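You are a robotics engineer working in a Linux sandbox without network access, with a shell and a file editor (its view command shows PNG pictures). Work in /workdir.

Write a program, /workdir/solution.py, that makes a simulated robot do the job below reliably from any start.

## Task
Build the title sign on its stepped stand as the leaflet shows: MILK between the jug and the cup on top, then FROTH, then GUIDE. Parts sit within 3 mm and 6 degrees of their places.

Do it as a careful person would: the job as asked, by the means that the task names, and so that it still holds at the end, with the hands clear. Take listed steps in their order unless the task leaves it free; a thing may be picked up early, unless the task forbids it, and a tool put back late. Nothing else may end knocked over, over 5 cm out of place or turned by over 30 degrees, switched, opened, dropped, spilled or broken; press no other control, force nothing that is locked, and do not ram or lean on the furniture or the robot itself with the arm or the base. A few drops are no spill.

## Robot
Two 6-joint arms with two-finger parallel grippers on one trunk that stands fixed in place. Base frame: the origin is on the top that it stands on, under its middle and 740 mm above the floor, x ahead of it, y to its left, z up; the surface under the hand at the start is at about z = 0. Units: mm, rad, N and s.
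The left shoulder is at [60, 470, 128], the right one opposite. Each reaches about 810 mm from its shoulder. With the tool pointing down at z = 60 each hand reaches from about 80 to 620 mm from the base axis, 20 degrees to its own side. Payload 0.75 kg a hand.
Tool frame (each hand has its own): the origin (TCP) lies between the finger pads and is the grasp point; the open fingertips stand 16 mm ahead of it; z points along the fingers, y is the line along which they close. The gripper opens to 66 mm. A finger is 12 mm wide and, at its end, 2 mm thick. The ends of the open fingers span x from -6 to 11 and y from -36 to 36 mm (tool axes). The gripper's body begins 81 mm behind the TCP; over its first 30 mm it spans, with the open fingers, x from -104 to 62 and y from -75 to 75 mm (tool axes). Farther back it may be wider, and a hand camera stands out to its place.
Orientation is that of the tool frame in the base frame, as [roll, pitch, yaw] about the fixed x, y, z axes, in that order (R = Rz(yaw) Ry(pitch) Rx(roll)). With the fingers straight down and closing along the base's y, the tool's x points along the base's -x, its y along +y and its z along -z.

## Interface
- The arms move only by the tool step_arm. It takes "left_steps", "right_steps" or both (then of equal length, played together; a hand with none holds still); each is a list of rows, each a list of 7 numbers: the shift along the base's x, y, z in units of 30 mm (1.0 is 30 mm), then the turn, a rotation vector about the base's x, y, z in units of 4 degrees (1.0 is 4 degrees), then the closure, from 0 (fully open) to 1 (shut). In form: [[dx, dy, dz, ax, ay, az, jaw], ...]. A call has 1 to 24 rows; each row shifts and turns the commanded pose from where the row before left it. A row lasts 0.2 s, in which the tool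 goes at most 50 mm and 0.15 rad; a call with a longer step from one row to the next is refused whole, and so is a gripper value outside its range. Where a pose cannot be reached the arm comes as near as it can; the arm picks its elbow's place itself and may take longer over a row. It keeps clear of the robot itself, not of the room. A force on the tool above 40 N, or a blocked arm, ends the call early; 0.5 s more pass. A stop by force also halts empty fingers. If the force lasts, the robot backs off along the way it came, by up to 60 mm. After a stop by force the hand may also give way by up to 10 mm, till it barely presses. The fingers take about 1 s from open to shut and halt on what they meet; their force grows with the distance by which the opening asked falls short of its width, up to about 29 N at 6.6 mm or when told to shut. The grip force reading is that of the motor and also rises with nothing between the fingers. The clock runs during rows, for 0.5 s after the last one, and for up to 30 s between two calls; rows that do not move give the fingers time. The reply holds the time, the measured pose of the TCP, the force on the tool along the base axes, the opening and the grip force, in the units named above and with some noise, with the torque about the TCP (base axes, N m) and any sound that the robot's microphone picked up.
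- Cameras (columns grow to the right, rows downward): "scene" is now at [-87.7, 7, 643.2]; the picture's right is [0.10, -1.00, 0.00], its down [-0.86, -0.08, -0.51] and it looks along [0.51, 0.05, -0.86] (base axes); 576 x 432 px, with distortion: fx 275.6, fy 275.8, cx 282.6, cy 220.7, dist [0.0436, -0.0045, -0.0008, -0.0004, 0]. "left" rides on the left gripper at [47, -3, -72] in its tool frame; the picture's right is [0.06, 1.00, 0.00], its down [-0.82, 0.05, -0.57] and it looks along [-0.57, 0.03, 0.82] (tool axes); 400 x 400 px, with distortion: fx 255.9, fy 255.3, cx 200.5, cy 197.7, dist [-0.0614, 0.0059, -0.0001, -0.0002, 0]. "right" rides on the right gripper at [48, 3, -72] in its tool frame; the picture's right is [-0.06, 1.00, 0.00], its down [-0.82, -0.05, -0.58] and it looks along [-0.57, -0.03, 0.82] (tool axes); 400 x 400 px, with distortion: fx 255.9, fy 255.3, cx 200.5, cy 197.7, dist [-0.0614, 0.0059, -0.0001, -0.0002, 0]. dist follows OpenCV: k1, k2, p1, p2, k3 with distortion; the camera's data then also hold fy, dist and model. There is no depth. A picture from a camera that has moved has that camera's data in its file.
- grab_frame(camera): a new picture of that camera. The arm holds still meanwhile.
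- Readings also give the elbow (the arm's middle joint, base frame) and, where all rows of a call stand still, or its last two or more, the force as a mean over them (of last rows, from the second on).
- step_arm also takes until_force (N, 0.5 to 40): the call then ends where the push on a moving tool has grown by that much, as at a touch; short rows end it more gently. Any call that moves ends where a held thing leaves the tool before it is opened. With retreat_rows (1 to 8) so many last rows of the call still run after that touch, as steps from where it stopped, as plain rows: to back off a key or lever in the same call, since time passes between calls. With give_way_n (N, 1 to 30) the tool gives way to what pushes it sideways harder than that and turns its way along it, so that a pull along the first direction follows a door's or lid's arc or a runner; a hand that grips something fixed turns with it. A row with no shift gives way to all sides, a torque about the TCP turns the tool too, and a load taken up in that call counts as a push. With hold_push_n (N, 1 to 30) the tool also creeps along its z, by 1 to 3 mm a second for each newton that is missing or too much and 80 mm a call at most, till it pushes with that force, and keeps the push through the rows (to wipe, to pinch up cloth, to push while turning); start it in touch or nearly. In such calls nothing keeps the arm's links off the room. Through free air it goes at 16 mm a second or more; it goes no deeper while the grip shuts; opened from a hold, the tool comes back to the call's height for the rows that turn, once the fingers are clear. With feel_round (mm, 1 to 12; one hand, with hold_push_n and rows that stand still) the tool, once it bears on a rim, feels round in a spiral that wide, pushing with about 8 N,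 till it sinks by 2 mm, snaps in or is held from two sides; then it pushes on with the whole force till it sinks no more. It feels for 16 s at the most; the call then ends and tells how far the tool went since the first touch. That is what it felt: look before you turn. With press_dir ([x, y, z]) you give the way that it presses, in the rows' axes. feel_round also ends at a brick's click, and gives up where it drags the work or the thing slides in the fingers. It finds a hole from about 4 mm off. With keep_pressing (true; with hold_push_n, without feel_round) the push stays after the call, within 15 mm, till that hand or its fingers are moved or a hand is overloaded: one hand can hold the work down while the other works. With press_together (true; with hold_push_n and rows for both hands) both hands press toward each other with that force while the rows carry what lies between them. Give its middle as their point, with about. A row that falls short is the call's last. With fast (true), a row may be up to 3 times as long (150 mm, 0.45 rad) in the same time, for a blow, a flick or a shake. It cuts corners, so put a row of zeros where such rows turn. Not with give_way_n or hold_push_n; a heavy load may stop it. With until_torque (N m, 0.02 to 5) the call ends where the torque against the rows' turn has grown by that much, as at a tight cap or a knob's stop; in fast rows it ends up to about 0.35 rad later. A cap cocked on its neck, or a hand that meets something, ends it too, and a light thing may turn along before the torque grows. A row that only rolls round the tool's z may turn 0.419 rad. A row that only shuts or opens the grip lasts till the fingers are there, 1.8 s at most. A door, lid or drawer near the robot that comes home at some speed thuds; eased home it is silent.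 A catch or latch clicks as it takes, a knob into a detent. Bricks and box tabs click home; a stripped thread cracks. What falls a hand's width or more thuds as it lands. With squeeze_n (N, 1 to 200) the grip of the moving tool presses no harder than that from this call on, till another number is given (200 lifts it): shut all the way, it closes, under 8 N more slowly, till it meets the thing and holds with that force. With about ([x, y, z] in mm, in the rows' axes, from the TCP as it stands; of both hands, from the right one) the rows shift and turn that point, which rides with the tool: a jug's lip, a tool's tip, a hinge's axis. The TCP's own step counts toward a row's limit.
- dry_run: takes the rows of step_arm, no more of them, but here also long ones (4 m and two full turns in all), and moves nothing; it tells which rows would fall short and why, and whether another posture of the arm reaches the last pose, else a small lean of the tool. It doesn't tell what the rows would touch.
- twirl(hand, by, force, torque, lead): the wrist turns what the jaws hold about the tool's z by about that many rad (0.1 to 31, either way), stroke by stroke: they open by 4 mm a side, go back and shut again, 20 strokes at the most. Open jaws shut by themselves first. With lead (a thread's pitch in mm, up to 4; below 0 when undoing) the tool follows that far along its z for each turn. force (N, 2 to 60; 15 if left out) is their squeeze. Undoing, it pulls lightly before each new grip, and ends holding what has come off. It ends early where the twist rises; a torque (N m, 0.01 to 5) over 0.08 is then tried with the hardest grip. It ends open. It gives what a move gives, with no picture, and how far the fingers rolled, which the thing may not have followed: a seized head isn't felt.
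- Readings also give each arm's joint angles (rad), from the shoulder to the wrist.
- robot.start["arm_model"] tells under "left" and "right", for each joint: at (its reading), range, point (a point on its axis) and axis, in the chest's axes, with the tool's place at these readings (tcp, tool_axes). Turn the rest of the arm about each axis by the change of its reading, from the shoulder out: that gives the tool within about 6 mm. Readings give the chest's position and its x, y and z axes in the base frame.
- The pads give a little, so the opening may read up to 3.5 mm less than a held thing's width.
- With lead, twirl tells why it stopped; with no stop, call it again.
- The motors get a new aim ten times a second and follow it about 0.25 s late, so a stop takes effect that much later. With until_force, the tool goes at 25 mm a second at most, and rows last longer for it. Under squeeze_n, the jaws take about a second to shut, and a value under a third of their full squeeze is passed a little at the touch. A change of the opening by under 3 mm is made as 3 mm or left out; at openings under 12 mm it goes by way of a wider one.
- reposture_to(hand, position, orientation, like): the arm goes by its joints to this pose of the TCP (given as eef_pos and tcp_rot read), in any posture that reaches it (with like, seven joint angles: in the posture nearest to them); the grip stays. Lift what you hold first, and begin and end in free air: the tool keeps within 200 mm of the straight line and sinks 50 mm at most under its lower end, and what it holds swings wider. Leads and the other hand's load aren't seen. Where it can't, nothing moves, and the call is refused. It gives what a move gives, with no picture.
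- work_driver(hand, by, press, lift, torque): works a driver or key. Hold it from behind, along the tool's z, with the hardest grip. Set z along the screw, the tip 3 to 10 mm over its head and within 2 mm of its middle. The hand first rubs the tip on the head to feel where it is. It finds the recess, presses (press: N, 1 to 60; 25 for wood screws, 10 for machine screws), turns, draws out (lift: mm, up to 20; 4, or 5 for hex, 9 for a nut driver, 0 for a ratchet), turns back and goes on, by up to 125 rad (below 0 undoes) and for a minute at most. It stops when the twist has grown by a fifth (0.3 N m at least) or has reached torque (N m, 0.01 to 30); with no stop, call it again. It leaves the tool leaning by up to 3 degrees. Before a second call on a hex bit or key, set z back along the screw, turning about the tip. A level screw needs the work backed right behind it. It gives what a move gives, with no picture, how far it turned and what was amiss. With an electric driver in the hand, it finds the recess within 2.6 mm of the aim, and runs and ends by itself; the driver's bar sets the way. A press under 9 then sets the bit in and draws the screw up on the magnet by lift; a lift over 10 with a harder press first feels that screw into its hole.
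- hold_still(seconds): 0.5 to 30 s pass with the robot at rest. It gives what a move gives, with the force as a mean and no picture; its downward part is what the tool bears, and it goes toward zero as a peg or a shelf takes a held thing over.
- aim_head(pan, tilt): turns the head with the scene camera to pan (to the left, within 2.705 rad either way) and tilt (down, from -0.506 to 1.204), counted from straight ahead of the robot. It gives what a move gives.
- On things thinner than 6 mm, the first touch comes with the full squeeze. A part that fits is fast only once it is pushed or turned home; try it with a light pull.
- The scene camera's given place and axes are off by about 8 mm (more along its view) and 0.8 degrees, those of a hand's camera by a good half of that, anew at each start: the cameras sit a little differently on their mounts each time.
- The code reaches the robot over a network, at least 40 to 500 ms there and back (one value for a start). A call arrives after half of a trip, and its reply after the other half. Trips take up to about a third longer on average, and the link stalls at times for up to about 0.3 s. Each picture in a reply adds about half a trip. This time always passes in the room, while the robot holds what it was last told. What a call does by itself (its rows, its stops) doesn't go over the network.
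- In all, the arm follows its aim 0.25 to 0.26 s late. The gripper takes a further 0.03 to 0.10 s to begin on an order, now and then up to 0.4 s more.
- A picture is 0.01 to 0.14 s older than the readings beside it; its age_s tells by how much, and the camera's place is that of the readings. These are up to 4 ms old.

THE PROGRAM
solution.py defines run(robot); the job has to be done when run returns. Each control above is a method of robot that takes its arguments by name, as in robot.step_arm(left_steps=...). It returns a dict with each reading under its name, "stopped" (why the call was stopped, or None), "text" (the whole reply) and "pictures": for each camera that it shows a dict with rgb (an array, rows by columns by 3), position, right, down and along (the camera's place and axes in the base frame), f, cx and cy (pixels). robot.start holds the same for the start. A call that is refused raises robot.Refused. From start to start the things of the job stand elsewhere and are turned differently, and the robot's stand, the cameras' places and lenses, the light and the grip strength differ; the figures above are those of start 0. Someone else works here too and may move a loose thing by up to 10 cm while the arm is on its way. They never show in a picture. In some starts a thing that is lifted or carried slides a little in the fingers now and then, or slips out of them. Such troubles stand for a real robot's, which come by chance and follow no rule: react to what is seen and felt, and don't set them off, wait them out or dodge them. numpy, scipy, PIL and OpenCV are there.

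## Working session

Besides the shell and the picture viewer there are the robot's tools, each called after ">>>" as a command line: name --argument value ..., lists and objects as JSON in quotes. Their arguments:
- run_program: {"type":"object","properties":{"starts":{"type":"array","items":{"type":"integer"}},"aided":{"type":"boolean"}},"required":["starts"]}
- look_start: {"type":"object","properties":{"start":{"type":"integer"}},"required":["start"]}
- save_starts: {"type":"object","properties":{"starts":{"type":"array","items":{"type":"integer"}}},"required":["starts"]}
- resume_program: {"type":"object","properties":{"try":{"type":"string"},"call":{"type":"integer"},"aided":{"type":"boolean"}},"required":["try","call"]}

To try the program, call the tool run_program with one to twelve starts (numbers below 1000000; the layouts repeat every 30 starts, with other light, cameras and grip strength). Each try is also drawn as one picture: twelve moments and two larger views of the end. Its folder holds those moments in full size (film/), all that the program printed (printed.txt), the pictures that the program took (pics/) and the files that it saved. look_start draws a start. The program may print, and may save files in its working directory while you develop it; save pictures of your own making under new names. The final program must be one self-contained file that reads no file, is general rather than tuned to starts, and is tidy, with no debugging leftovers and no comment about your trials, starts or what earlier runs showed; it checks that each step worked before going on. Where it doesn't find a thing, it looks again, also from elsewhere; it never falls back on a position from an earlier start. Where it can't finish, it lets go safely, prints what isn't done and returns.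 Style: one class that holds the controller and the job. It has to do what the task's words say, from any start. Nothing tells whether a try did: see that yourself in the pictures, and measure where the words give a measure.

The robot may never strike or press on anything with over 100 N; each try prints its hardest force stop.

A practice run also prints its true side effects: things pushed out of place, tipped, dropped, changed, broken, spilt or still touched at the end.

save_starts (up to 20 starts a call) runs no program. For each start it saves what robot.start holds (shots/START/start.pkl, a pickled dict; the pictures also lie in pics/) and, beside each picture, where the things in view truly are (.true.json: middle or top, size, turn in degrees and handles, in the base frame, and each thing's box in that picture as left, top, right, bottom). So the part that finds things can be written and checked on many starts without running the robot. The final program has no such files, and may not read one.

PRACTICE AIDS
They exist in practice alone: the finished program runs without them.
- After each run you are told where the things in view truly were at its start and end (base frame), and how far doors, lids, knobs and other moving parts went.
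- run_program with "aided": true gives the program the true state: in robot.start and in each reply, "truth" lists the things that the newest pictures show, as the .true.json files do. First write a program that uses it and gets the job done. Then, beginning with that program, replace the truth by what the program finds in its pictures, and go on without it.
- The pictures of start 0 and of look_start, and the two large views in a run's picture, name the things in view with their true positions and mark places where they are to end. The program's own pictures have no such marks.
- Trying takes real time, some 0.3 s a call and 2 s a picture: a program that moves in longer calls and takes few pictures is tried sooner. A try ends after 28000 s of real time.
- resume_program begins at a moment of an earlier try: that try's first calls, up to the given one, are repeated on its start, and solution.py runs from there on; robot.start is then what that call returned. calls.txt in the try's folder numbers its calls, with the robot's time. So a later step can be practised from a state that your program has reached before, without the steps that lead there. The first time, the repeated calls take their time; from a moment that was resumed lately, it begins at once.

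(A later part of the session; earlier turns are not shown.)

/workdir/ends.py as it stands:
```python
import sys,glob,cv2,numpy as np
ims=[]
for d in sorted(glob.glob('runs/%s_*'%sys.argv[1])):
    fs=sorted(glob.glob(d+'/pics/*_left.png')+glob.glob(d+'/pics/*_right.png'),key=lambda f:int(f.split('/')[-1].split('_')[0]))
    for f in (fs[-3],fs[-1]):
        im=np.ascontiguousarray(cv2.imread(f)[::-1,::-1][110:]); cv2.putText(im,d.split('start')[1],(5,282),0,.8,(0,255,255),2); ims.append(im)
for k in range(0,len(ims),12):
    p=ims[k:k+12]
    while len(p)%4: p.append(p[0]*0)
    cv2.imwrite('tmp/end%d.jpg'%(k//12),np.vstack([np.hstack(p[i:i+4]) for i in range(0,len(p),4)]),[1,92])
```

>>> run_program --starts '[233,234,222,224,225,228,229,235,236,237,240,248]'

```text
start 233: the program ran to its end; ended at 1299 s after 682 calls; force stops 0; side effects: none; picture: runs/032_start233/film.png
truly, at the start (base frame, mm): stepped sign stand middle [396.0, -79.0, 59.0], turned -84.0 degrees; five-slot rail middle [116.0, -158.0, 8.0], turned 70.0 degrees; letter g middle [361.0, 124.0, 37.0], turned -119.0 degrees; letter u middle [437.0, -318.0, 38.0], turned -98.0 degrees; letter i middle [334.0, 191.0, 38.0], turned -119.0 degrees; letter d middle [428.0, 245.0, 38.0], turned -119.0 degrees; letter e middle [406.0, 204.0, 38.0], turned -119.0 degrees; five-slot rail middle [217.0, -228.0, 8.0], turned -93.0 degrees; letter f middle [384.0, 164.0, 38.0], turned -119.0 degrees; letter t middle [443.0, -273.0, 38.0], turned -98.0 degrees; letter h middle [379.0, 272.0, 38.0], turned -119.0 degrees; six-slot rail middle [275.0, -90.0, 8.0], turned -90.0 degrees; wooden jug picture middle [627.0, -408.0, 29.0], turned 92.0 degrees; letter m middle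 [492.0, -326.0, 38.0], turned -98.0 degrees; letter i middle [357.0, 232.0, 38.0], turned -119.0 degrees; letter l middle [498.0, -280.0, 38.0], turned -98.0 degrees
truly, at the end (base frame, mm): stepped sign stand middle [396.0, -79.0, 59.0], turned -84.0 degrees; five-slot rail middle [391.0, -79.0, 68.0], turned 96.0 degrees; letter g middle [332.0, -3.0, 47.0], turned -84.0 degrees; letter u middle [335.0, -44.0, 48.0], turned -85.0 degrees; letter i middle [441.0, -53.0, 140.0], turned -85.0 degrees; letter d middle [344.0, -126.0, 48.0], turned -85.0 degrees; letter e middle [347.0, -167.0, 48.0], turned -84.0 degrees; five-slot rail middle [339.0, -85.0, 22.0], turned -84.0 degrees; letter f middle [383.0, 2.0, 94.0], turned -84.0 degrees; letter r middle [387.0, -39.0, 94.0], turned -84.0 degrees; letter o middle [391.0, -79.0, 93.0], turned -84.0 degrees; letter t middle [395.0, -120.0, 94.0], turned -85.0 degrees; letter h middle [399.0, -161.0, 94.0], turned -85.0 degrees; six-slot rail middle [443.0, -74.0, 114.0], turned -85.0 degrees; wooden jug picture middle [433.0, 28.0, 140.0], turned -84.0 degrees; letter m middle [437.0, -12.0, 140.0], turned -85.0 degrees
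The sign is built.
t 1299.0 calls 682 views 205 cpu 218

start 234: the program ran to its end; ended at 1277 s after 820 calls; force stops 0; side effects: none; picture: runs/032_start234/film.png
truly, at the start (base frame, mm): stepped sign stand middle [257.0, 57.0, 59.0], turned -94.0 degrees; five-slot rail middle [111.0, 123.0, 8.0], turned 85.0 degrees; letter g middle [354.0, 314.0, 37.0], turned -63.0 degrees; letter u middle [226.0, -182.0, 38.0], turned -92.0 degrees; letter i middle [283.0, 330.0, 38.0], turned -63.0 degrees; letter d middle [291.0, 437.0, 38.0], turned -63.0 degrees; letter e middle [312.0, 396.0, 38.0], turned -63.0 degrees; five-slot rail middle [34.0, -203.0, 8.0], turned 63.0 degrees; letter f middle [333.0, 355.0, 38.0], turned -63.0 degrees; letter r middle [292.0, -356.0, 6.0], turned 3.0 degrees; letter o middle [280.0, -230.0, 37.0], turned -92.0 degrees; letter t middle [227.0, -136.0, 38.0], turned -92.0 degrees; letter h middle [241.0, 412.0, 38.0], turned -63.0 degrees; six-slot rail middle [-28.0, 231.0, 8.0], turned 94.0 degrees; wooden jug picture middle [375.0, -283.0, 29.0], turned -7.0 degrees; letter m middle [282.0, -184.0, 38.0], turned -92.0 degrees
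truly, at the end (base frame, mm): stepped sign stand middle [257.0, 57.0, 59.0], turned -94.0 degrees; five-slot rail middle [200.0, 61.0, 22.0], turned 86.0 degrees; letter g middle [207.0, 143.0, 47.0], turned -94.0 degrees; letter u middle [203.0, 102.0, 48.0], turned -94.0 degrees; letter i middle [306.0, 74.0, 140.0], turned -95.0 degrees; letter d middle [197.0, 21.0, 48.0], turned -94.0 degrees; letter e middle [194.0, -21.0, 48.0], turned -94.0 degrees; five-slot rail middle [252.0, 58.0, 68.0], turned 86.0 degrees; letter f middle [258.0, 139.0, 94.0], turned -94.0 degrees; letter r middle [255.0, 99.0, 94.0], turned -94.0 degrees; letter o middle [252.0, 58.0, 93.0], turned -95.0 degrees; letter t middle [249.0, 18.0, 94.0], turned -94.0 degrees; letter h middle [245.0, -23.0, 94.0], turned -94.0 degrees; six-slot rail middle [304.0, 54.0, 114.0], turned 86.0 degrees; wooden jug picture middle [312.0, 156.0, 140.0], turned -94.0 degrees; letter m middle [309.0, 115.0, 140.0], turned -95.0 degrees
The sign is built.
t 1276.5 calls 820 views 203 cpu 231

start 222: the program ran to its end; ended at 1301 s after 750 calls; force stops 0; side effects: none; picture: runs/032_start222/film.png
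truly, at the start (base frame, mm): stepped sign stand middle [408.0, -96.0, 59.0], turned -82.0 degrees; five-slot rail middle [164.0, 165.0, 8.0], turned -31.0 degrees; letter g middle [422.0, 162.0, 37.0], turned -99.0 degrees; letter u middle [302.0, -351.0, 38.0], turned -89.0 degrees; letter i middle [374.0, 216.0, 38.0], turned -99.0 degrees; letter d middle [443.0, 299.0, 38.0], turned -99.0 degrees; letter e middle [436.0, 253.0, 38.0], turned -99.0 degrees; five-slot rail middle [151.0, -110.0, 8.0], turned -100.0 degrees; letter f middle [429.0, 208.0, 38.0], turned -99.0 degrees; letter r middle [511.0, -363.0, 29.0], turned -26.0 degrees; letter o middle [359.0, -396.0, 37.0], turned -89.0 degrees; letter t middle [302.0, -305.0, 38.0], turned -89.0 degrees; letter h middle [388.0, 307.0, 38.0], turned -99.0 degrees; six-slot rail middle [245.0, -102.0, 8.0], turned -83.0 degrees; wooden jug picture middle [500.0, -294.0, 29.0], turned -36.0 degrees; letter m middle [358.0, -350.0, 38.0], turned -89.0 degrees
truly, at the end (base frame, mm): stepped sign stand middle [408.0, -96.0, 59.0], turned -82.0 degrees; five-slot rail middle [404.0, -97.0, 68.0], turned -82.0 degrees; letter g middle [340.0, -23.0, 47.0], turned -82.0 degrees; letter u middle [346.0, -63.0, 48.0], turned -83.0 degrees; letter i middle [452.0, -70.0, 140.0], turned -82.0 degrees; letter d middle [358.0, -144.0, 48.0], turned -82.0 degrees; letter e middle [363.0, -184.0, 48.0], turned -81.0 degrees; five-slot rail middle [352.0, -103.0, 22.0], turned -82.0 degrees; letter f middle [393.0, -16.0, 94.0], turned -83.0 degrees; letter r middle [398.0, -56.0, 94.0], turned -84.0 degrees; letter o middle [404.0, -97.0, 93.0], turned -82.0 degrees; letter t middle [410.0, -138.0, 94.0],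 turned -81.0 degrees; letter h middle [416.0, -178.0, 94.0], turned -82.0 degrees; six-slot rail middle [454.0, -90.0, 114.0], turned -82.0 degrees; wooden jug picture middle [440.0, 11.0, 140.0], turned -82.0 degrees; letter m middle [446.0, -29.0, 140.0], turned -83.0 degrees
The sign is built.
t 1301.1 calls 750 views 210 cpu 219

start 224: the program ran to its end; ended at 1123 s after 669 calls; force stops 0; side effects: none; picture: runs/032_start224/film.png
truly, at the start (base frame, mm): stepped sign stand middle [306.0, -6.0, 59.0], turned -87.0 degrees; five-slot rail middle [82.0, 205.0, 8.0], turned -77.0 degrees; letter g middle [360.0, 253.0, 37.0], turned -86.0 degrees; letter u middle [264.0, -244.0, 38.0], turned -86.0 degrees; letter i middle [301.0, 295.0, 38.0], turned -86.0 degrees; letter d middle [351.0, 391.0, 38.0], turned -86.0 degrees; letter e middle [354.0, 345.0, 38.0], turned -86.0 degrees; five-slot rail middle [69.0, -214.0, 8.0], turned 88.0 degrees; letter f middle [357.0, 299.0, 38.0], turned -86.0 degrees; letter r middle [362.0, -413.0, 29.0], turned -144.0 degrees; letter o middle [323.0, -286.0, 37.0], turned -86.0 degrees; letter t middle [261.0, -198.0, 38.0], turned -86.0 degrees; letter h middle [295.0, 387.0, 38.0], turned -86.0 degrees; six-slot rail middle [168.0, 149.0, 8.0], turned -85.0 degrees; wooden jug picture middle [490.0, -286.0, 29.0], turned -86.0 degrees; letter m middle [320.0, -240.0, 38.0], turned -86.0 degrees
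truly, at the end (base frame, mm): stepped sign stand middle [306.0, -5.0, 59.0], turned -87.0 degrees; five-slot rail middle [301.0, -6.0, 68.0], turned -87.0 degrees; letter g middle [245.0, 74.0, 47.0], turned -87.0 degrees; letter u middle [247.0, 33.0, 48.0], turned -87.0 degrees; letter i middle [249.0, -8.0, 48.0], turned -87.0 degrees; letter d middle [251.0, -49.0, 48.0], turned -87.0 degrees; letter e middle [252.0, -90.0, 48.0], turned -87.0 degrees; five-slot rail middle [249.0, -8.0, 22.0], turned 93.0 degrees; letter f middle [298.0, 75.0, 94.0], turned -87.0 degrees; letter r middle [300.0, 35.0, 94.0], turned -88.0 degrees; letter o middle [301.0, -6.0, 93.0], turned -87.0 degrees; letter t middle [303.0, -47.0, 94.0], turned -87.0 degrees; letter h middle [305.0, -88.0, 94.0], turned -88.0 degrees; six-slot rail middle [353.0, -3.0, 114.0], turned -87.0 degrees; wooden jug picture middle [348.0, 99.0, 140.0], turned -88.0 degrees; letter m middle [350.0, 58.0, 140.0], turned -87.0 degrees
The sign is built.
t 1122.9 calls 669 views 187 cpu 194

start 225: the program ran to its end; ended at 1394 s after 719 calls; force stops 0; side effects: none; picture: runs/032_start225/film.png
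truly, at the start (base frame, mm): stepped sign stand middle [351.0, -78.0, 59.0], turned -91.0 degrees; five-slot rail middle [119.0, 200.0, 8.0], turned 32.0 degrees; letter g middle [483.0, 165.0, 37.0], turned -78.0 degrees; letter u middle [359.0, -317.0, 38.0], turned -84.0 degrees; letter i middle [418.0, 199.0, 38.0], turned -78.0 degrees; letter d middle [454.0, 300.0, 38.0], turned -78.0 degrees; letter e middle [464.0, 255.0, 38.0], turned -78.0 degrees; five-slot rail middle [59.0, -191.0, 8.0], turned 50.0 degrees; letter f middle [473.0, 210.0, 38.0], turned -78.0 degrees; letter r middle [512.0, -416.0, 29.0], turned -118.0 degrees; letter o middle [419.0, -358.0, 37.0], turned -84.0 degrees; letter t middle [354.0, -272.0, 38.0], turned -84.0 degrees; letter h middle [400.0, 289.0, 38.0], turned -78.0 degrees; six-slot rail middle [213.0, -55.0, 8.0], turned -82.0 degrees; wooden jug picture middle [495.0, -476.0, 29.0], turned -40.0 degrees; letter m middle [415.0, -312.0, 38.0], turned -84.0 degrees
truly, at the end (base frame, mm): stepped sign stand middle [351.0, -78.0, 59.0], turned -91.0 degrees; five-slot rail middle [346.0, -77.0, 68.0], turned 89.0 degrees; letter g middle [295.0, 4.0, 47.0], turned -90.0 degrees; letter u middle [294.0, -36.0, 48.0], turned -91.0 degrees; letter i middle [398.0, -58.0, 140.0], turned -91.0 degrees; letter d middle [292.0, -119.0, 48.0], turned -90.0 degrees; letter e middle [291.0, -160.0, 48.0], turned -91.0 degrees; five-slot rail middle [293.0, -77.0, 22.0], turned 89.0 degrees; letter f middle [347.0, 4.0, 94.0], turned -91.0 degrees; letter r middle [347.0, -36.0, 94.0], turned -91.0 degrees; letter o middle [346.0, -77.0, 93.0], turned -91.0 degrees; letter t middle [345.0, -118.0, 94.0], turned -91.0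 degrees; letter h middle [344.0, -159.0, 94.0], turned -91.0 degrees; six-slot rail middle [397.0, -78.0, 114.0], turned 89.0 degrees; wooden jug picture middle [400.0, 24.0, 140.0], turned -91.0 degrees; letter m middle [399.0, -17.0, 140.0], turned -92.0 degrees
The sign is built.
t 1394.0 calls 719 views 190 cpu 203

start 228: the program ran to its end; ended at 1168 s after 670 calls; force stops 0; side effects: none; picture: runs/032_start228/film.png
truly, at the start (base frame, mm): stepped sign stand middle [392.0, -92.0, 59.0], turned -94.0 degrees; five-slot rail middle [172.0, 64.0, 8.0], turned -105.0 degrees; letter g middle [393.0, 162.0, 37.0], turned -71.0 degrees; letter u middle [433.0, -385.0, 38.0], turned -79.0 degrees; letter i middle [325.0, 187.0, 38.0], turned -71.0 degrees; letter d middle [347.0, 292.0, 38.0], turned -71.0 degrees; letter e middle [362.0, 249.0, 38.0], turned -71.0 degrees; five-slot rail middle [162.0, -273.0, 8.0], turned 98.0 degrees; letter f middle [378.0, 206.0, 38.0], turned -71.0 degrees; letter r middle [505.0, -465.0, 38.0], turned -79.0 degrees; letter o middle [497.0, -420.0, 37.0], turned -79.0 degrees; letter t middle [424.0, -340.0, 38.0], turned -79.0 degrees; letter h middle [294.0, 274.0, 38.0], turned -71.0 degrees; six-slot rail middle [265.0, -45.0, 8.0], turned -86.0 degrees; wooden jug picture middle [373.0, -461.0, 29.0], turned -58.0 degrees; letter m middle [488.0, -374.0, 38.0], turned -79.0 degrees
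truly, at the end (base frame, mm): stepped sign stand middle [392.0, -92.0, 59.0], turned -94.0 degrees; five-slot rail middle [386.0, -92.0, 68.0], turned -94.0 degrees; letter g middle [340.0, -7.0, 47.0], turned -94.0 degrees; letter u middle [337.0, -48.0, 48.0], turned -94.0 degrees; letter i middle [335.0, -88.0, 48.0], turned -93.0 degrees; letter d middle [333.0, -129.0, 48.0], turned -93.0 degrees; letter e middle [330.0, -170.0, 48.0], turned -94.0 degrees; five-slot rail middle [335.0, -88.0, 22.0], turned 86.0 degrees; letter f middle [392.0, -11.0, 94.0], turned -94.0 degrees; letter r middle [389.0, -51.0, 94.0], turned -94.0 degrees; letter o middle [386.0, -92.0, 93.0], turned -93.0 degrees; letter t middle [383.0, -132.0, 94.0], turned -93.0 degrees; letter h middle [381.0, -174.0, 94.0], turned -94.0 degrees; six-slot rail middle [439.0, -95.0, 114.0], turned -94.0 degrees; wooden jug picture middle [446.0, 7.0, 140.0], turned -94.0 degrees; letter m middle [443.0, -33.0, 140.0], turned -94.0 degrees
The sign is built.
t 1167.8 calls 670 views 201 cpu 203

start 229: the program ran to its end; ended at 1268 s after 702 calls; force stops 0; side effects: none; picture: runs/032_start229/film.png
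truly, at the start (base frame, mm): stepped sign stand middle [430.0, -92.0, 59.0], turned -88.0 degrees; five-slot rail middle [144.0, -116.0, 8.0], turned 80.0 degrees; letter g middle [442.0, 120.0, 37.0], turned -90.0 degrees; letter u middle [395.0, -328.0, 38.0], turned -97.0 degrees; letter i middle [386.0, 166.0, 38.0], turned -90.0 degrees; letter d middle [442.0, 258.0, 38.0], turned -90.0 degrees; letter e middle [442.0, 212.0, 38.0], turned -90.0 degrees; five-slot rail middle [217.0, -237.0, 8.0], turned -91.0 degrees; letter f middle [442.0, 166.0, 38.0], turned -90.0 degrees; letter r middle [387.0, -481.0, 29.0], turned 168.0 degrees; letter o middle [445.0, -380.0, 37.0], turned -97.0 degrees; letter t middle [401.0, -282.0, 38.0], turned -97.0 degrees; letter h middle [386.0, 258.0, 38.0], turned -90.0 degrees; six-slot rail middle [283.0, -131.0, 8.0], turned -95.0 degrees; wooden jug picture middle [314.0, -328.0, 29.0], turned -5.0 degrees; letter m middle [451.0, -335.0, 38.0], turned -97.0 degrees
truly, at the end (base frame, mm): stepped sign stand middle [430.0, -92.0, 59.0], turned -88.0 degrees; five-slot rail middle [426.0, -92.0, 68.0], turned -88.0 degrees; letter g middle [371.0, -12.0, 47.0], turned -88.0 degrees; letter u middle [371.0, -52.0, 48.0], turned -88.0 degrees; letter i middle [373.0, -94.0, 48.0], turned -88.0 degrees; letter d middle [374.0, -134.0, 48.0], turned -88.0 degrees; letter e middle [375.0, -175.0, 48.0], turned -88.0 degrees; five-slot rail middle [373.0, -93.0, 22.0], turned -88.0 degrees; letter f middle [423.0, -10.0, 94.0], turned -89.0 degrees; letter r middle [425.0, -51.0, 94.0], turned -88.0 degrees; letter o middle [426.0, -92.0, 93.0], turned -88.0 degrees; letter t middle [427.0, -133.0, 94.0], turned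 -88.0 degrees; letter h middle [429.0, -174.0, 94.0], turned -88.0 degrees; six-slot rail middle [477.0, -90.0, 114.0], turned -88.0 degrees; wooden jug picture middle [474.0, 13.0, 140.0], turned -88.0 degrees; letter m middle [475.0, -28.0, 140.0], turned -88.0 degrees
The sign is built.
t 1268.0 calls 702 views 210 cpu 218

start 235: the program ran to its end; ended at 1450 s after 702 calls; force stops 0; side effects: none; picture: runs/032_start235/film.png
truly, at the start (base frame, mm): stepped sign stand middle [407.0, -77.0, 59.0], turned -81.0 degrees; five-slot rail middle [131.0, 141.0, 8.0], turned -82.0 degrees; letter g middle [513.0, 164.0, 37.0], turned -57.0 degrees; letter u middle [375.0, -332.0, 38.0], turned -80.0 degrees; letter i middle [441.0, 172.0, 38.0], turned -57.0 degrees; letter d middle [438.0, 280.0, 38.0], turned -57.0 degrees; letter e middle [463.0, 241.0, 38.0], turned -57.0 degrees; five-slot rail middle [159.0, -174.0, 8.0], turned 108.0 degrees; letter f middle [488.0, 202.0, 38.0], turned -57.0 degrees; letter o middle [438.0, -367.0, 37.0], turned -80.0 degrees; letter t middle [366.0, -287.0, 38.0], turned -80.0 degrees; letter h middle [391.0, 249.0, 38.0], turned -57.0 degrees; six-slot rail middle [263.0, -111.0, 8.0], turned -89.0 degrees; wooden jug picture middle [248.0, -315.0, 29.0], turned -105.0 degrees; letter m middle [430.0, -322.0, 38.0], turned -80.0 degrees; letter i middle [416.0, 211.0, 38.0], turned -57.0 degrees
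truly, at the end (base frame, mm): stepped sign stand middle [407.0, -76.0, 59.0], turned -81.0 degrees; five-slot rail middle [402.0, -77.0, 68.0], turned -81.0 degrees; letter g middle [338.0, -5.0, 47.0], turned -81.0 degrees; letter u middle [344.0, -44.0, 48.0], turned -81.0 degrees; letter i middle [450.0, -49.0, 140.0], turned -81.0 degrees; letter d middle [357.0, -126.0, 48.0], turned -80.0 degrees; letter e middle [363.0, -166.0, 48.0], turned -80.0 degrees; five-slot rail middle [351.0, -85.0, 22.0], turned 99.0 degrees; letter f middle [389.0, 3.0, 94.0], turned -81.0 degrees; letter r middle [396.0, -37.0, 94.0], turned -81.0 degrees; letter o middle [403.0, -77.0, 93.0], turned -81.0 degrees; letter t middle [409.0, -118.0, 94.0], turned -81.0 degrees; letter h middle [416.0, -159.0, 94.0], turned -81.0 degrees; six-slot rail middle [453.0, -69.0, 114.0], turned -81.0 degrees; wooden jug picture middle [436.0, 32.0, 140.0], turned -81.0 degrees; letter m middle [444.0, -9.0, 140.0], turned -81.0 degrees
The sign is built.
t 1449.5 calls 702 views 216 cpu 242

start 236: the program ran to its end; ended at 1266 s after 749 calls; force stops 0; side effects: none; picture: runs/032_start236/film.png
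truly, at the start (base frame, mm): stepped sign stand middle [407.0, -40.0, 59.0], turned -92.0 degrees; five-slot rail middle [123.0, 57.0, 8.0], turned 92.0 degrees; letter g middle [466.0, 201.0, 37.0], turned -60.0 degrees; letter u middle [379.0, -281.0, 38.0], turned -91.0 degrees; letter i middle [394.0, 213.0, 38.0], turned -60.0 degrees; letter d middle [396.0, 320.0, 38.0], turned -60.0 degrees; letter e middle [420.0, 281.0, 38.0], turned -60.0 degrees; five-slot rail middle [111.0, -270.0, 8.0], turned -33.0 degrees; letter f middle [443.0, 241.0, 38.0], turned -60.0 degrees; letter o middle [434.0, -329.0, 37.0], turned -91.0 degrees; letter t middle [380.0, -235.0, 38.0], turned -91.0 degrees; letter h middle [348.0, 292.0, 38.0], turned -60.0 degrees; six-slot rail middle [267.0, 20.0, 8.0], turned -91.0 degrees; wooden jug picture middle [580.0, -331.0, 29.0], turned -94.0 degrees; letter m middle [435.0, -283.0, 38.0], turned -91.0 degrees; letter i middle [371.0, 252.0, 38.0], turned -60.0 degrees
truly, at the end (base frame, mm): stepped sign stand middle [408.0, -39.0, 59.0], turned -92.0 degrees; five-slot rail middle [351.0, -37.0, 22.0], turned 88.0 degrees; letter g middle [355.0, 44.0, 47.0], turned -92.0 degrees; letter u middle [353.0, 4.0, 48.0], turned -92.0 degrees; letter i middle [351.0, -38.0, 48.0], turned -92.0 degrees; letter d middle [349.0, -79.0, 48.0], turned -91.0 degrees; letter e middle [347.0, -119.0, 48.0], turned -92.0 degrees; five-slot rail middle [403.0, -39.0, 68.0], turned 88.0 degrees; letter f middle [407.0, 43.0, 94.0], turned -92.0 degrees; letter r middle [405.0, 2.0, 94.0], turned -92.0 degrees; letter o middle [404.0, -38.0, 93.0], turned -92.0 degrees; letter t middle [402.0, -79.0, 94.0], turned -92.0 degrees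; letter h middle [401.0, -120.0, 94.0], turned -93.0 degrees; six-slot rail middle [455.0, -42.0, 114.0], turned -92.0 degrees; wooden jug picture middle [460.0, 60.0, 140.0], turned -92.0 degrees; letter m middle [458.0, 19.0, 140.0], turned -92.0 degrees
The sign is built.
t 1266.0 calls 749 views 208 cpu 219

start 237: the program ran to its end; ended at 1293 s after 640 calls; force stops 0; side effects: none; picture: runs/032_start237/film.png
truly, at the start (base frame, mm): stepped sign stand middle [392.0, -32.0, 59.0], turned -88.0 degrees; five-slot rail middle [223.0, 251.0, 8.0], turned -36.0 degrees; letter g middle [514.0, 214.0, 37.0], turned -72.0 degrees; letter u middle [381.0, -349.0, 38.0], turned -74.0 degrees; letter i middle [447.0, 241.0, 38.0], turned -72.0 degrees; letter d middle [473.0, 345.0, 38.0], turned -72.0 degrees; letter e middle [487.0, 302.0, 38.0], turned -72.0 degrees; five-slot rail middle [213.0, -226.0, 8.0], turned -95.0 degrees; letter f middle [500.0, 258.0, 38.0], turned -72.0 degrees; letter r middle [460.0, -422.0, 38.0], turned -74.0 degrees; letter o middle [448.0, -378.0, 37.0], turned -74.0 degrees; letter t middle [369.0, -305.0, 38.0], turned -74.0 degrees; letter h middle [419.0, 328.0, 38.0], turned -72.0 degrees; six-slot rail middle [275.0, -36.0, 8.0], turned -91.0 degrees; wooden jug picture middle [42.0, -137.0, 29.0], turned -57.0 degrees; letter m middle [435.0, -334.0, 38.0], turned -74.0 degrees
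truly, at the end (base frame, mm): stepped sign stand middle [393.0, -32.0, 59.0], turned -88.0 degrees; five-slot rail middle [388.0, -33.0, 68.0], turned 92.0 degrees; letter g middle [333.0, 47.0, 47.0], turned -88.0 degrees; letter u middle [334.0, 6.0, 48.0], turned -88.0 degrees; letter i middle [336.0, -35.0, 48.0], turned -88.0 degrees; letter d middle [337.0, -76.0, 48.0], turned -87.0 degrees; letter e middle [339.0, -117.0, 48.0], turned -88.0 degrees; five-slot rail middle [336.0, -35.0, 22.0], turned -88.0 degrees; letter f middle [385.0, 48.0, 94.0], turned -88.0 degrees; letter r middle [386.0, 7.0, 94.0], turned -88.0 degrees; letter o middle [388.0, -33.0, 93.0], turned -88.0 degrees; letter t middle [389.0, -74.0, 94.0], turned -88.0 degrees; letter h middle [391.0, -115.0, 94.0], turned -87.0 degrees; six-slot rail middle [440.0, -31.0, 114.0], turned -88.0 degrees; wooden jug picture middle [436.0, 71.0, 140.0], turned -88.0 degrees; letter m middle [438.0, 31.0, 140.0], turned -88.0 degrees
The sign is built.
t 1292.4 calls 640 views 194 cpu 196

start 240: the program ran to its end; ended at 1163 s after 594 calls; force stops 0; side effects: none; picture: runs/032_start240/film.png
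truly, at the start (base frame, mm): stepped sign stand middle [400.0, 3.0, 59.0], turned -94.0 degrees; five-slot rail middle [175.0, 196.0, 8.0], turned -92.0 degrees; letter g middle [406.0, 210.0, 37.0], turned -99.0 degrees; letter u middle [431.0, -273.0, 38.0], turned -54.0 degrees; letter i middle [358.0, 264.0, 38.0], turned -99.0 degrees; letter d middle [428.0, 346.0, 38.0], turned -99.0 degrees; letter e middle [421.0, 301.0, 38.0], turned -99.0 degrees; five-slot rail middle [174.0, -181.0, 8.0], turned 73.0 degrees; letter f middle [413.0, 255.0, 38.0], turned -99.0 degrees; letter r middle [531.0, -314.0, 38.0], turned -54.0 degrees; letter o middle [504.0, -277.0, 37.0], turned -54.0 degrees; letter t middle [404.0, -235.0, 38.0], turned -54.0 degrees; letter h middle [373.0, 355.0, 38.0], turned -99.0 degrees; six-slot rail middle [267.0, 27.0, 8.0], turned -91.0 degrees; wooden jug picture middle [268.0, -293.0, 29.0], turned -178.0 degrees; letter m middle [477.0, -240.0, 38.0], turned -54.0 degrees
truly, at the end (base frame, mm): stepped sign stand middle [401.0, 2.0, 59.0], turned -94.0 degrees; five-slot rail middle [344.0, 5.0, 22.0], turned 86.0 degrees; letter g middle [349.0, 87.0, 47.0], turned -93.0 degrees; letter u middle [346.0, 46.0, 48.0], turned -94.0 degrees; letter i middle [448.0, 20.0, 140.0], turned -93.0 degrees; letter d middle [341.0, -36.0, 48.0], turned -94.0 degrees; letter e middle [338.0, -77.0, 48.0], turned -93.0 degrees; five-slot rail middle [396.0, 2.0, 68.0], turned 86.0 degrees; letter f middle [401.0, 84.0, 94.0], turned -94.0 degrees; letter r middle [399.0, 43.0, 94.0], turned -93.0 degrees; letter o middle [396.0, 3.0, 93.0], turned -94.0 degrees; letter t middle [394.0, -38.0, 94.0], turned -93.0 degrees; letter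 h middle [391.0, -80.0, 94.0], turned -93.0 degrees; six-slot rail middle [447.0, 0.0, 114.0], turned -94.0 degrees; wooden jug picture middle [454.0, 102.0, 140.0], turned -94.0 degrees; letter m middle [451.0, 61.0, 140.0], turned -94.0 degrees
The sign is built.
t 1163.1 calls 594 views 187 cpu 196

start 248: the program ran to its end; ended at 2384 s after 1119 calls; force stops 0; side effects: none; picture: runs/032_start248/film.png
truly, at the start (base frame, mm): stepped sign stand middle [418.0, -103.0, 59.0], turned -89.0 degrees; five-slot rail middle [128.0, -213.0, 8.0], turned -92.0 degrees; letter g middle [484.0, 173.0, 37.0], turned -68.0 degrees; letter u middle [387.0, -342.0, 38.0], turned -90.0 degrees; letter i middle [414.0, 194.0, 38.0], turned -68.0 degrees; letter d middle [431.0, 301.0, 38.0], turned -68.0 degrees; letter e middle [449.0, 258.0, 38.0], turned -68.0 degrees; five-slot rail middle [227.0, -174.0, 8.0], turned -91.0 degrees; letter f middle [466.0, 216.0, 38.0], turned -68.0 degrees; letter r middle [515.0, -524.0, 29.0], turned 75.0 degrees; letter o middle [443.0, -388.0, 37.0], turned -90.0 degrees; letter t middle [387.0, -296.0, 38.0], turned -90.0 degrees; letter h middle [379.0, 279.0, 38.0], turned -68.0 degrees; six-slot rail middle [286.0, -129.0, 8.0], turned -92.0 degrees; wooden jug picture middle [315.0, -377.0, 29.0], turned -7.0 degrees; letter m middle [443.0, -342.0, 38.0], turned -90.0 degrees
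truly, at the end (base frame, mm): stepped sign stand middle [419.0, -101.0, 59.0], turned -90.0 degrees; five-slot rail middle [415.0, -102.0, 68.0], turned -89.0 degrees; letter g middle [361.0, -20.0, 47.0], turned -89.0 degrees; letter u middle [362.0, -60.0, 48.0], turned -90.0 degrees; letter i middle [362.0, -101.0, 48.0], turned -89.0 degrees; letter d middle [362.0, -143.0, 48.0], turned -89.0 degrees; letter e middle [363.0, -183.0, 48.0], turned -90.0 degrees; five-slot rail middle [362.0, -101.0, 22.0], turned -90.0 degrees; letter f middle [414.0, -20.0, 94.0], turned -89.0 degrees; letter r middle [414.0, -60.0, 94.0], turned -91.0 degrees; letter o middle [415.0, -102.0, 93.0], turned -89.0 degrees; letter t middle [415.0, -143.0, 94.0], turned -89.0 degrees; letter h middle [416.0, -183.0, 94.0], turned -90.0 degrees; six-slot rail middle [467.0, -101.0, 114.0], turned -90.0 degrees; wooden jug picture middle [466.0, 2.0, 140.0], turned -89.0 degrees; letter m middle [467.0, -39.0, 140.0], turned 90.0 degrees
The sign is built.
t 2384.1 calls 1119 views 356 cpu 437
```

```bash
cd /workdir && grep -H "PRINT Setback\|PRINT While\|PRINT Not\|PRINT The .* cannot\|STOP" runs/032_*/log.txt | cut -c1-150 | sed 's/runs\///; s/\/log.txt:PRINT//' | uniq -c; python ends.py 032
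```

```text
      1 032_start224 Setback: the rail5 is not where it was
      1 032_start234 Setback: the rail6 is not where it was
      1 032_start235 Setback: the rail5 is not where it was
      1 032_start236 Setback: the H does not go into its slot
      5 032_start248 Setback: something is in the way of the hand
      1 032_start248 Setback: the T does not go into its slot
      8 032_start248 Setback: something is in the way of the hand
      1 032_start248 Setback: the M is not to be seen in its place
```

View /workdir/tmp/end0.jpg

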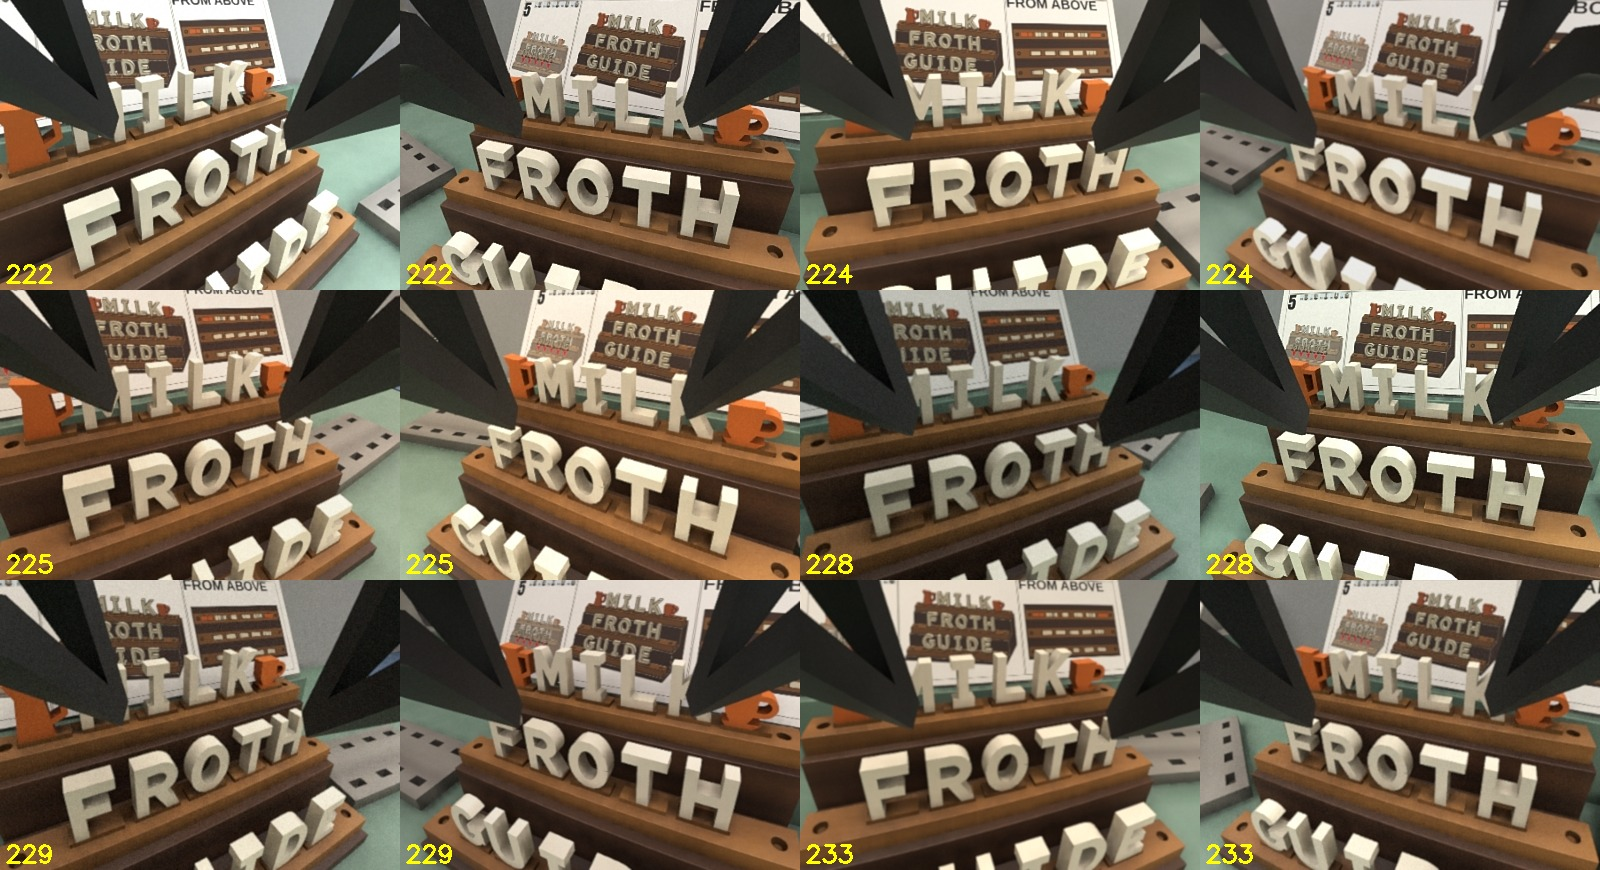

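View /workdir/tmp/end1.jpg

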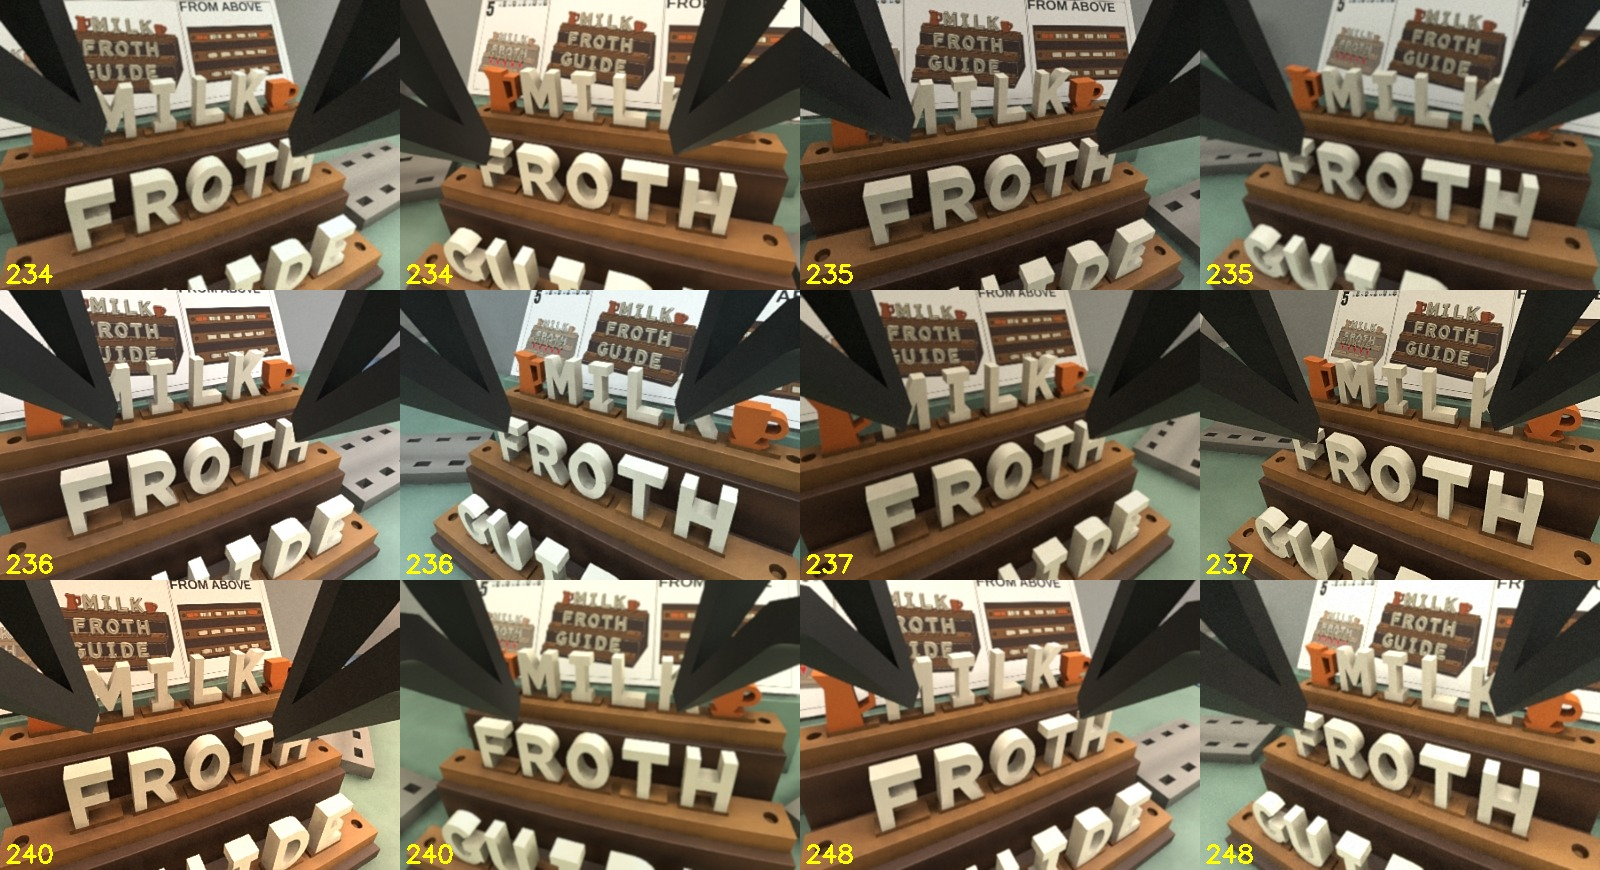

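```bash
cd /workdir && grep -n "PLAN\|PRINT\|take \| + \|inspect" runs/032_start248/log.txt | grep -v "  view" | cut -c1-140 | sed -n 20,140p
```

```text
28:     + K (436 152 20 y-68 t0)
32: inspect orange [ 312. -378.   18.] 2.4
37:     + jug (316 -378 11 y-7 t0)
39: inspect orange [ 295. -502.   18.] 2.4
44:     + cup (288 -490 11 y75 t0)
46: inspect white [ 539. -543.   15.] 2.0
49:     + R (515 -524 12 y75 t0)
54:PLAN c52 t169 (2, None) rail5 right final cost 0.0 f1 lean 0 at [0. 0. 5.] cpu 1.0
55:     take rail5 right (227 -174 0 y-91 t0) w28 cost 0.0 
86:PLAN c88 t239 (1, None) rail5 right final cost 0.0 f1 lean 0 at [0. 0. 5.] cpu 0.6
87:     take rail5 right (128 -213 0 y-92 t0) w28 cost 0.0 
114:PLAN c116 t288 (0, None) rail6 right final cost 1.3 f1 lean 10 at [20.  0.  5.] cpu 0.7
115:     take rail6 right (286 -129 -0 y-92 t0) w28 cost 0.7 
141:PLAN c145 t340 (0, 2) I left spot (215 0 11 y0 t0) cost 18.5 f1 lean 0 at [ 0.  0. 27.] cpu 1.9
142:     take I left (398 237 20 y-67 t0) w12 cost 2.5 
158:PLAN c163 t382 (0, 2) I right final cost 4.0 f1 lean 30 at [-2.  0. 27.] cpu 1.1
159:     take I right (215 -2 11 y0 t0) w12 cost 4.0 
181:PLAN c191 t439 (0, 3) L right final cost 4.4 f1 lean 20 at [-10.   0.  27.] cpu 0.7
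182:     take L right (444 -296 20 y-90 t0) w12 cost 4.3 
208:PLAN c216 t480 (0, 1) M right final cost 2.5 f1 lean 30 at [ 8.  0. 27.] cpu 0.6
209:     take M right (443 -342 21 y-90 t0) w12 cost 2.0 
235:PLAN c240 t522 (0, 4) K left spot (215 0 11 y0 t0) cost 16.5 f-1 lean 0 at [-10.   0.  24.] cpu 1.6
236:     take K left (433 152 20 y-67 t0) w12 cost 1.9 
253:PLAN c258 t558 (0, 4) K right final cost 2.6 f1 lean 10 at [-2.  0. 24.] cpu 0.7
254:     take K right (216 -1 11 y-0 t0) w12 cost 2.5 
279:PLAN c286 t612 (0, 0) jug right final cost 6.9 f1 lean 38 at [-6.  0. 27.] cpu 0.5
280:     take jug right (316 -378 11 y-7 t0) w12 cost 3.5 
305:PLAN c312 t659 (0, 5) cup right final cost 10.9 f1 lean 38 at [-2.  0. 21.] cpu 0.8
306:     take cup right (288 -490 11 y76 t0) w12 cost 5.6 
331:PLAN c336 t711 (1, 2) O right final cost 3.1 f1 lean 0 at [10.  0. 27.] cpu 0.9
332:     take O right (443 -388 21 y-90 t0) w12 cost 3.1 
352:PRINT Setback: something is in the way of the hand
358:PLAN c361 t752 (1, 2) O right final cost 10.0 f1 lean 0 at [10.  0. 25.] cpu 0.3
368:PRINT Setback: something is in the way of the hand
374:PLAN c377 t781 (1, 2) O right spot (215 0 11 y0 t0) cost 15.3 f1 lean 0 at [ 9.  0. 25.] cpu 1.2
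380:PLAN c386 t802 (1, 2) O right final cost 3.3 f-1 lean 0 at [-10.   0.  27.] cpu 0.6
381:     take O right (216 0 11 y1 t0) w12 cost 3.1 
401:PRINT Setback: something is in the way of the hand
407:PLAN c411 t847 (1, 2) O right final cost 10.0 f-1 lean 0 at [-10.   0.  26.] cpu 0.2
417:PRINT Setback: something is in the way of the hand
424:PLAN c426 t880 (1, 1) R right final cost 75.0 f-1 lean 10 at [ 2.  0. 36.] cpu 2.0
425:     take R right (516 -525 12 y75 t0) w12 cost 7.3 
452:PLAN c454 t942 (1, 3) T right final cost 2.5 f1 lean 0 at [ 0.  0. 27.] cpu 0.7
453:     take T right (387 -297 20 y-90 t0) w12 cost 2.5 
473:PRINT Setback: something is in the way of the hand
479:PLAN c480 t987 (1, 3) T right final cost 10.0 f1 lean 0 at [-0. -0. 26.] cpu 0.3
514:PRINT Setback: the T does not go into its slot
520:PLAN c529 t1095 (1, 3) T right spot (215 -70 11 y0 t0) cost 14.8 f1 lean 0 at [ 0. -0. 25.] cpu 1.1
527:PLAN c538 t1116 (1, 3) T right final cost 2.5 f-1 lean 0 at [ 0.  0. 27.] cpu 0.7
528:     take T right (215 -70 11 y0 t0) w12 cost 2.5 
561:PLAN c572 t1181 (1, 0) F left final cost 3.3 f-1 lean 30 at [-6.  0. 24.] cpu 0.6
562:     take F left (467 217 20 y-67 t0) w12 cost 3.3 
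588:PLAN c596 t1228 (1, 4) H left spot (215 -70 11 y0 t0) cost 17.1 f-1 lean 10 at [-10.   0.  24.] cpu 1.6
589:     take H left (380 280 20 y-67 t0) w12 cost 2.1 
606:PLAN c613 t1258 (1, 4) H right final cost 2.1 f1 lean 10 at [10.  0. 24.] cpu 0.7
607:     take H right (216 -69 11 y0 t0) w12 cost 2.1 
633:PLAN c636 t1307 (1, 2) O right final cost 11.2 f1 lean 10 at [10.  0. 27.] cpu 0.9
634:     take O right (216 -1 11 y-0 t0) w12 cost 3.2 
653:PRINT Setback: something is in the way of the hand
659:PLAN c662 t1355 (1, 2) O right final cost 14.0 f1 lean 10 at [10.  0. 25.] cpu 0.2
669:PRINT Setback: something is in the way of the hand
675:PLAN c678 t1387 (1, 2) O right spot (215 0 11 y0 t0) cost 19.9 f1 lean 10 at [10.  0. 25.] cpu 1.1
682:PLAN c688 t1409 (1, 2) O right final cost 11.9 f-1 lean 0 at [10.  0. 27.] cpu 0.7
683:     take O right (216 1 11 y-0 t0) w12 cost 3.9 
703:PRINT Setback: something is in the way of the hand
709:PLAN c715 t1459 (1, 2) O right final cost 14.0 f-1 lean 0 at [10.  0. 29.] cpu 0.3
719:PRINT Setback: something is in the way of the hand
720:PLAN c722 t1477 (1, 2) O right final cost 24.0 f-1 lean 0 at [10.  0. 29.] cpu 1.2
730:PRINT Setback: something is in the way of the hand
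736:PLAN c738 t1508 (1, 2) O right spot (215 0 11 y0 t0) cost 23.6 f-1 lean 0 at [10.  0. 29.] cpu 1.2
743:PLAN c746 t1527 (1, 2) O left final cost 10.9 f-1 lean 38 at [-8.  0. 27.] cpu 0.8
744:     take O left (215 1 11 y0 t0) w12 cost 5.4 
764:PRINT Setback: something is in the way of the hand
770:PLAN c774 t1591 (1, 2) O left final cost 17.1 f-1 lean 38 at [-9.  0. 26.] cpu 0.3
780:PRINT Setback: something is in the way of the hand
786:PLAN c790 t1626 (1, 2) O left spot (215 0 11 y0 t0) cost 23.6 f-1 lean 38 at [-8.  0. 26.] cpu 1.1
793:PLAN c799 t1649 (1, 2) O right final cost 19.5 f1 lean 20 at [10.  0. 24.] cpu 0.7
794:     take O right (213 -1 11 y-0 t0) w12 cost 3.5 
813:PRINT Setback: something is in the way of the hand
819:PLAN c828 t1714 (2, 2) I left final cost 5.1 f-1 lean 30 at [ 2.  0. 27.] cpu 0.6
820:     take I left (416 195 20 y-68 t0) w12 cost 4.0 
847:PLAN c859 t1774 (2, 1) U right final cost 2.6 f1 lean 10 at [10.  0. 27.] cpu 0.8
848:     take U right (387 -344 20 y-89 t0) w12 cost 2.6 
874:PLAN c886 t1824 (2, 3) D left final cost 12.7 f-1 lean 38 at [-6.  0. 36.] cpu 0.9
875:     take D left (432 301 20 y-67 t0) w12 cost 6.1 
901:PLAN c911 t1872 (2, 0) G left final cost 3.4 f-1 lean 10 at [-10.   0.  27.] cpu 1.0
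902:     take G left (485 174 20 y-67 t0) w12 cost 3.2 
928:PLAN c937 t1917 (2, 4) E left spot (215 -70 11 y0 t0) cost 16.6 f-1 lean 10 at [-8.  0. 24.] cpu 1.7
929:     take E left (449 259 20 y-67 t0) w12 cost 1.8 
946:PLAN c954 t1946 (2, 4) E right final cost 1.8 f-1 lean 10 at [-8.  0. 24.] cpu 0.7
947:     take E right (215 -72 11 y0 t0) w12 cost 1.8 
981:PRINT Setback: the M is not to be seen in its place
987: inspect white [465. -40. 129.] 2.5
994: inspect white [406. -98.  85.] 0.8
999:     + M (433 -100 84 y-98 t91)
1004:PLAN c1025 t2162 (0, 1) M left spot (215 -70 11 y0 t0) cost 35.2 f0 lean 30 at [ 0. -0. 40.] cpu 9.4
1005:     take M left (433 -100 84 y-97 t91) w34 cost 14.0 
1022:PLAN c1046 t2212 (0, 1) M right final cost 6.8 f1 lean 38 at [ 8.  0. 27.] cpu 0.5
1023:     take M right (213 -70 11 y-0 t0) w12 cost 2.8 
1051:PLAN c1075 t2276 (1, 2) O left final cost 20.8 f-1 lean 38 at [-4.  0. 33.] cpu 0.7
1052:     take O left (215 -0 11 y-0 t0) w12 cost 6.8 
1085:PRINT The sign is built.
1086:PRINT t 2384.1 calls 1119 views 356 cpu 437
```

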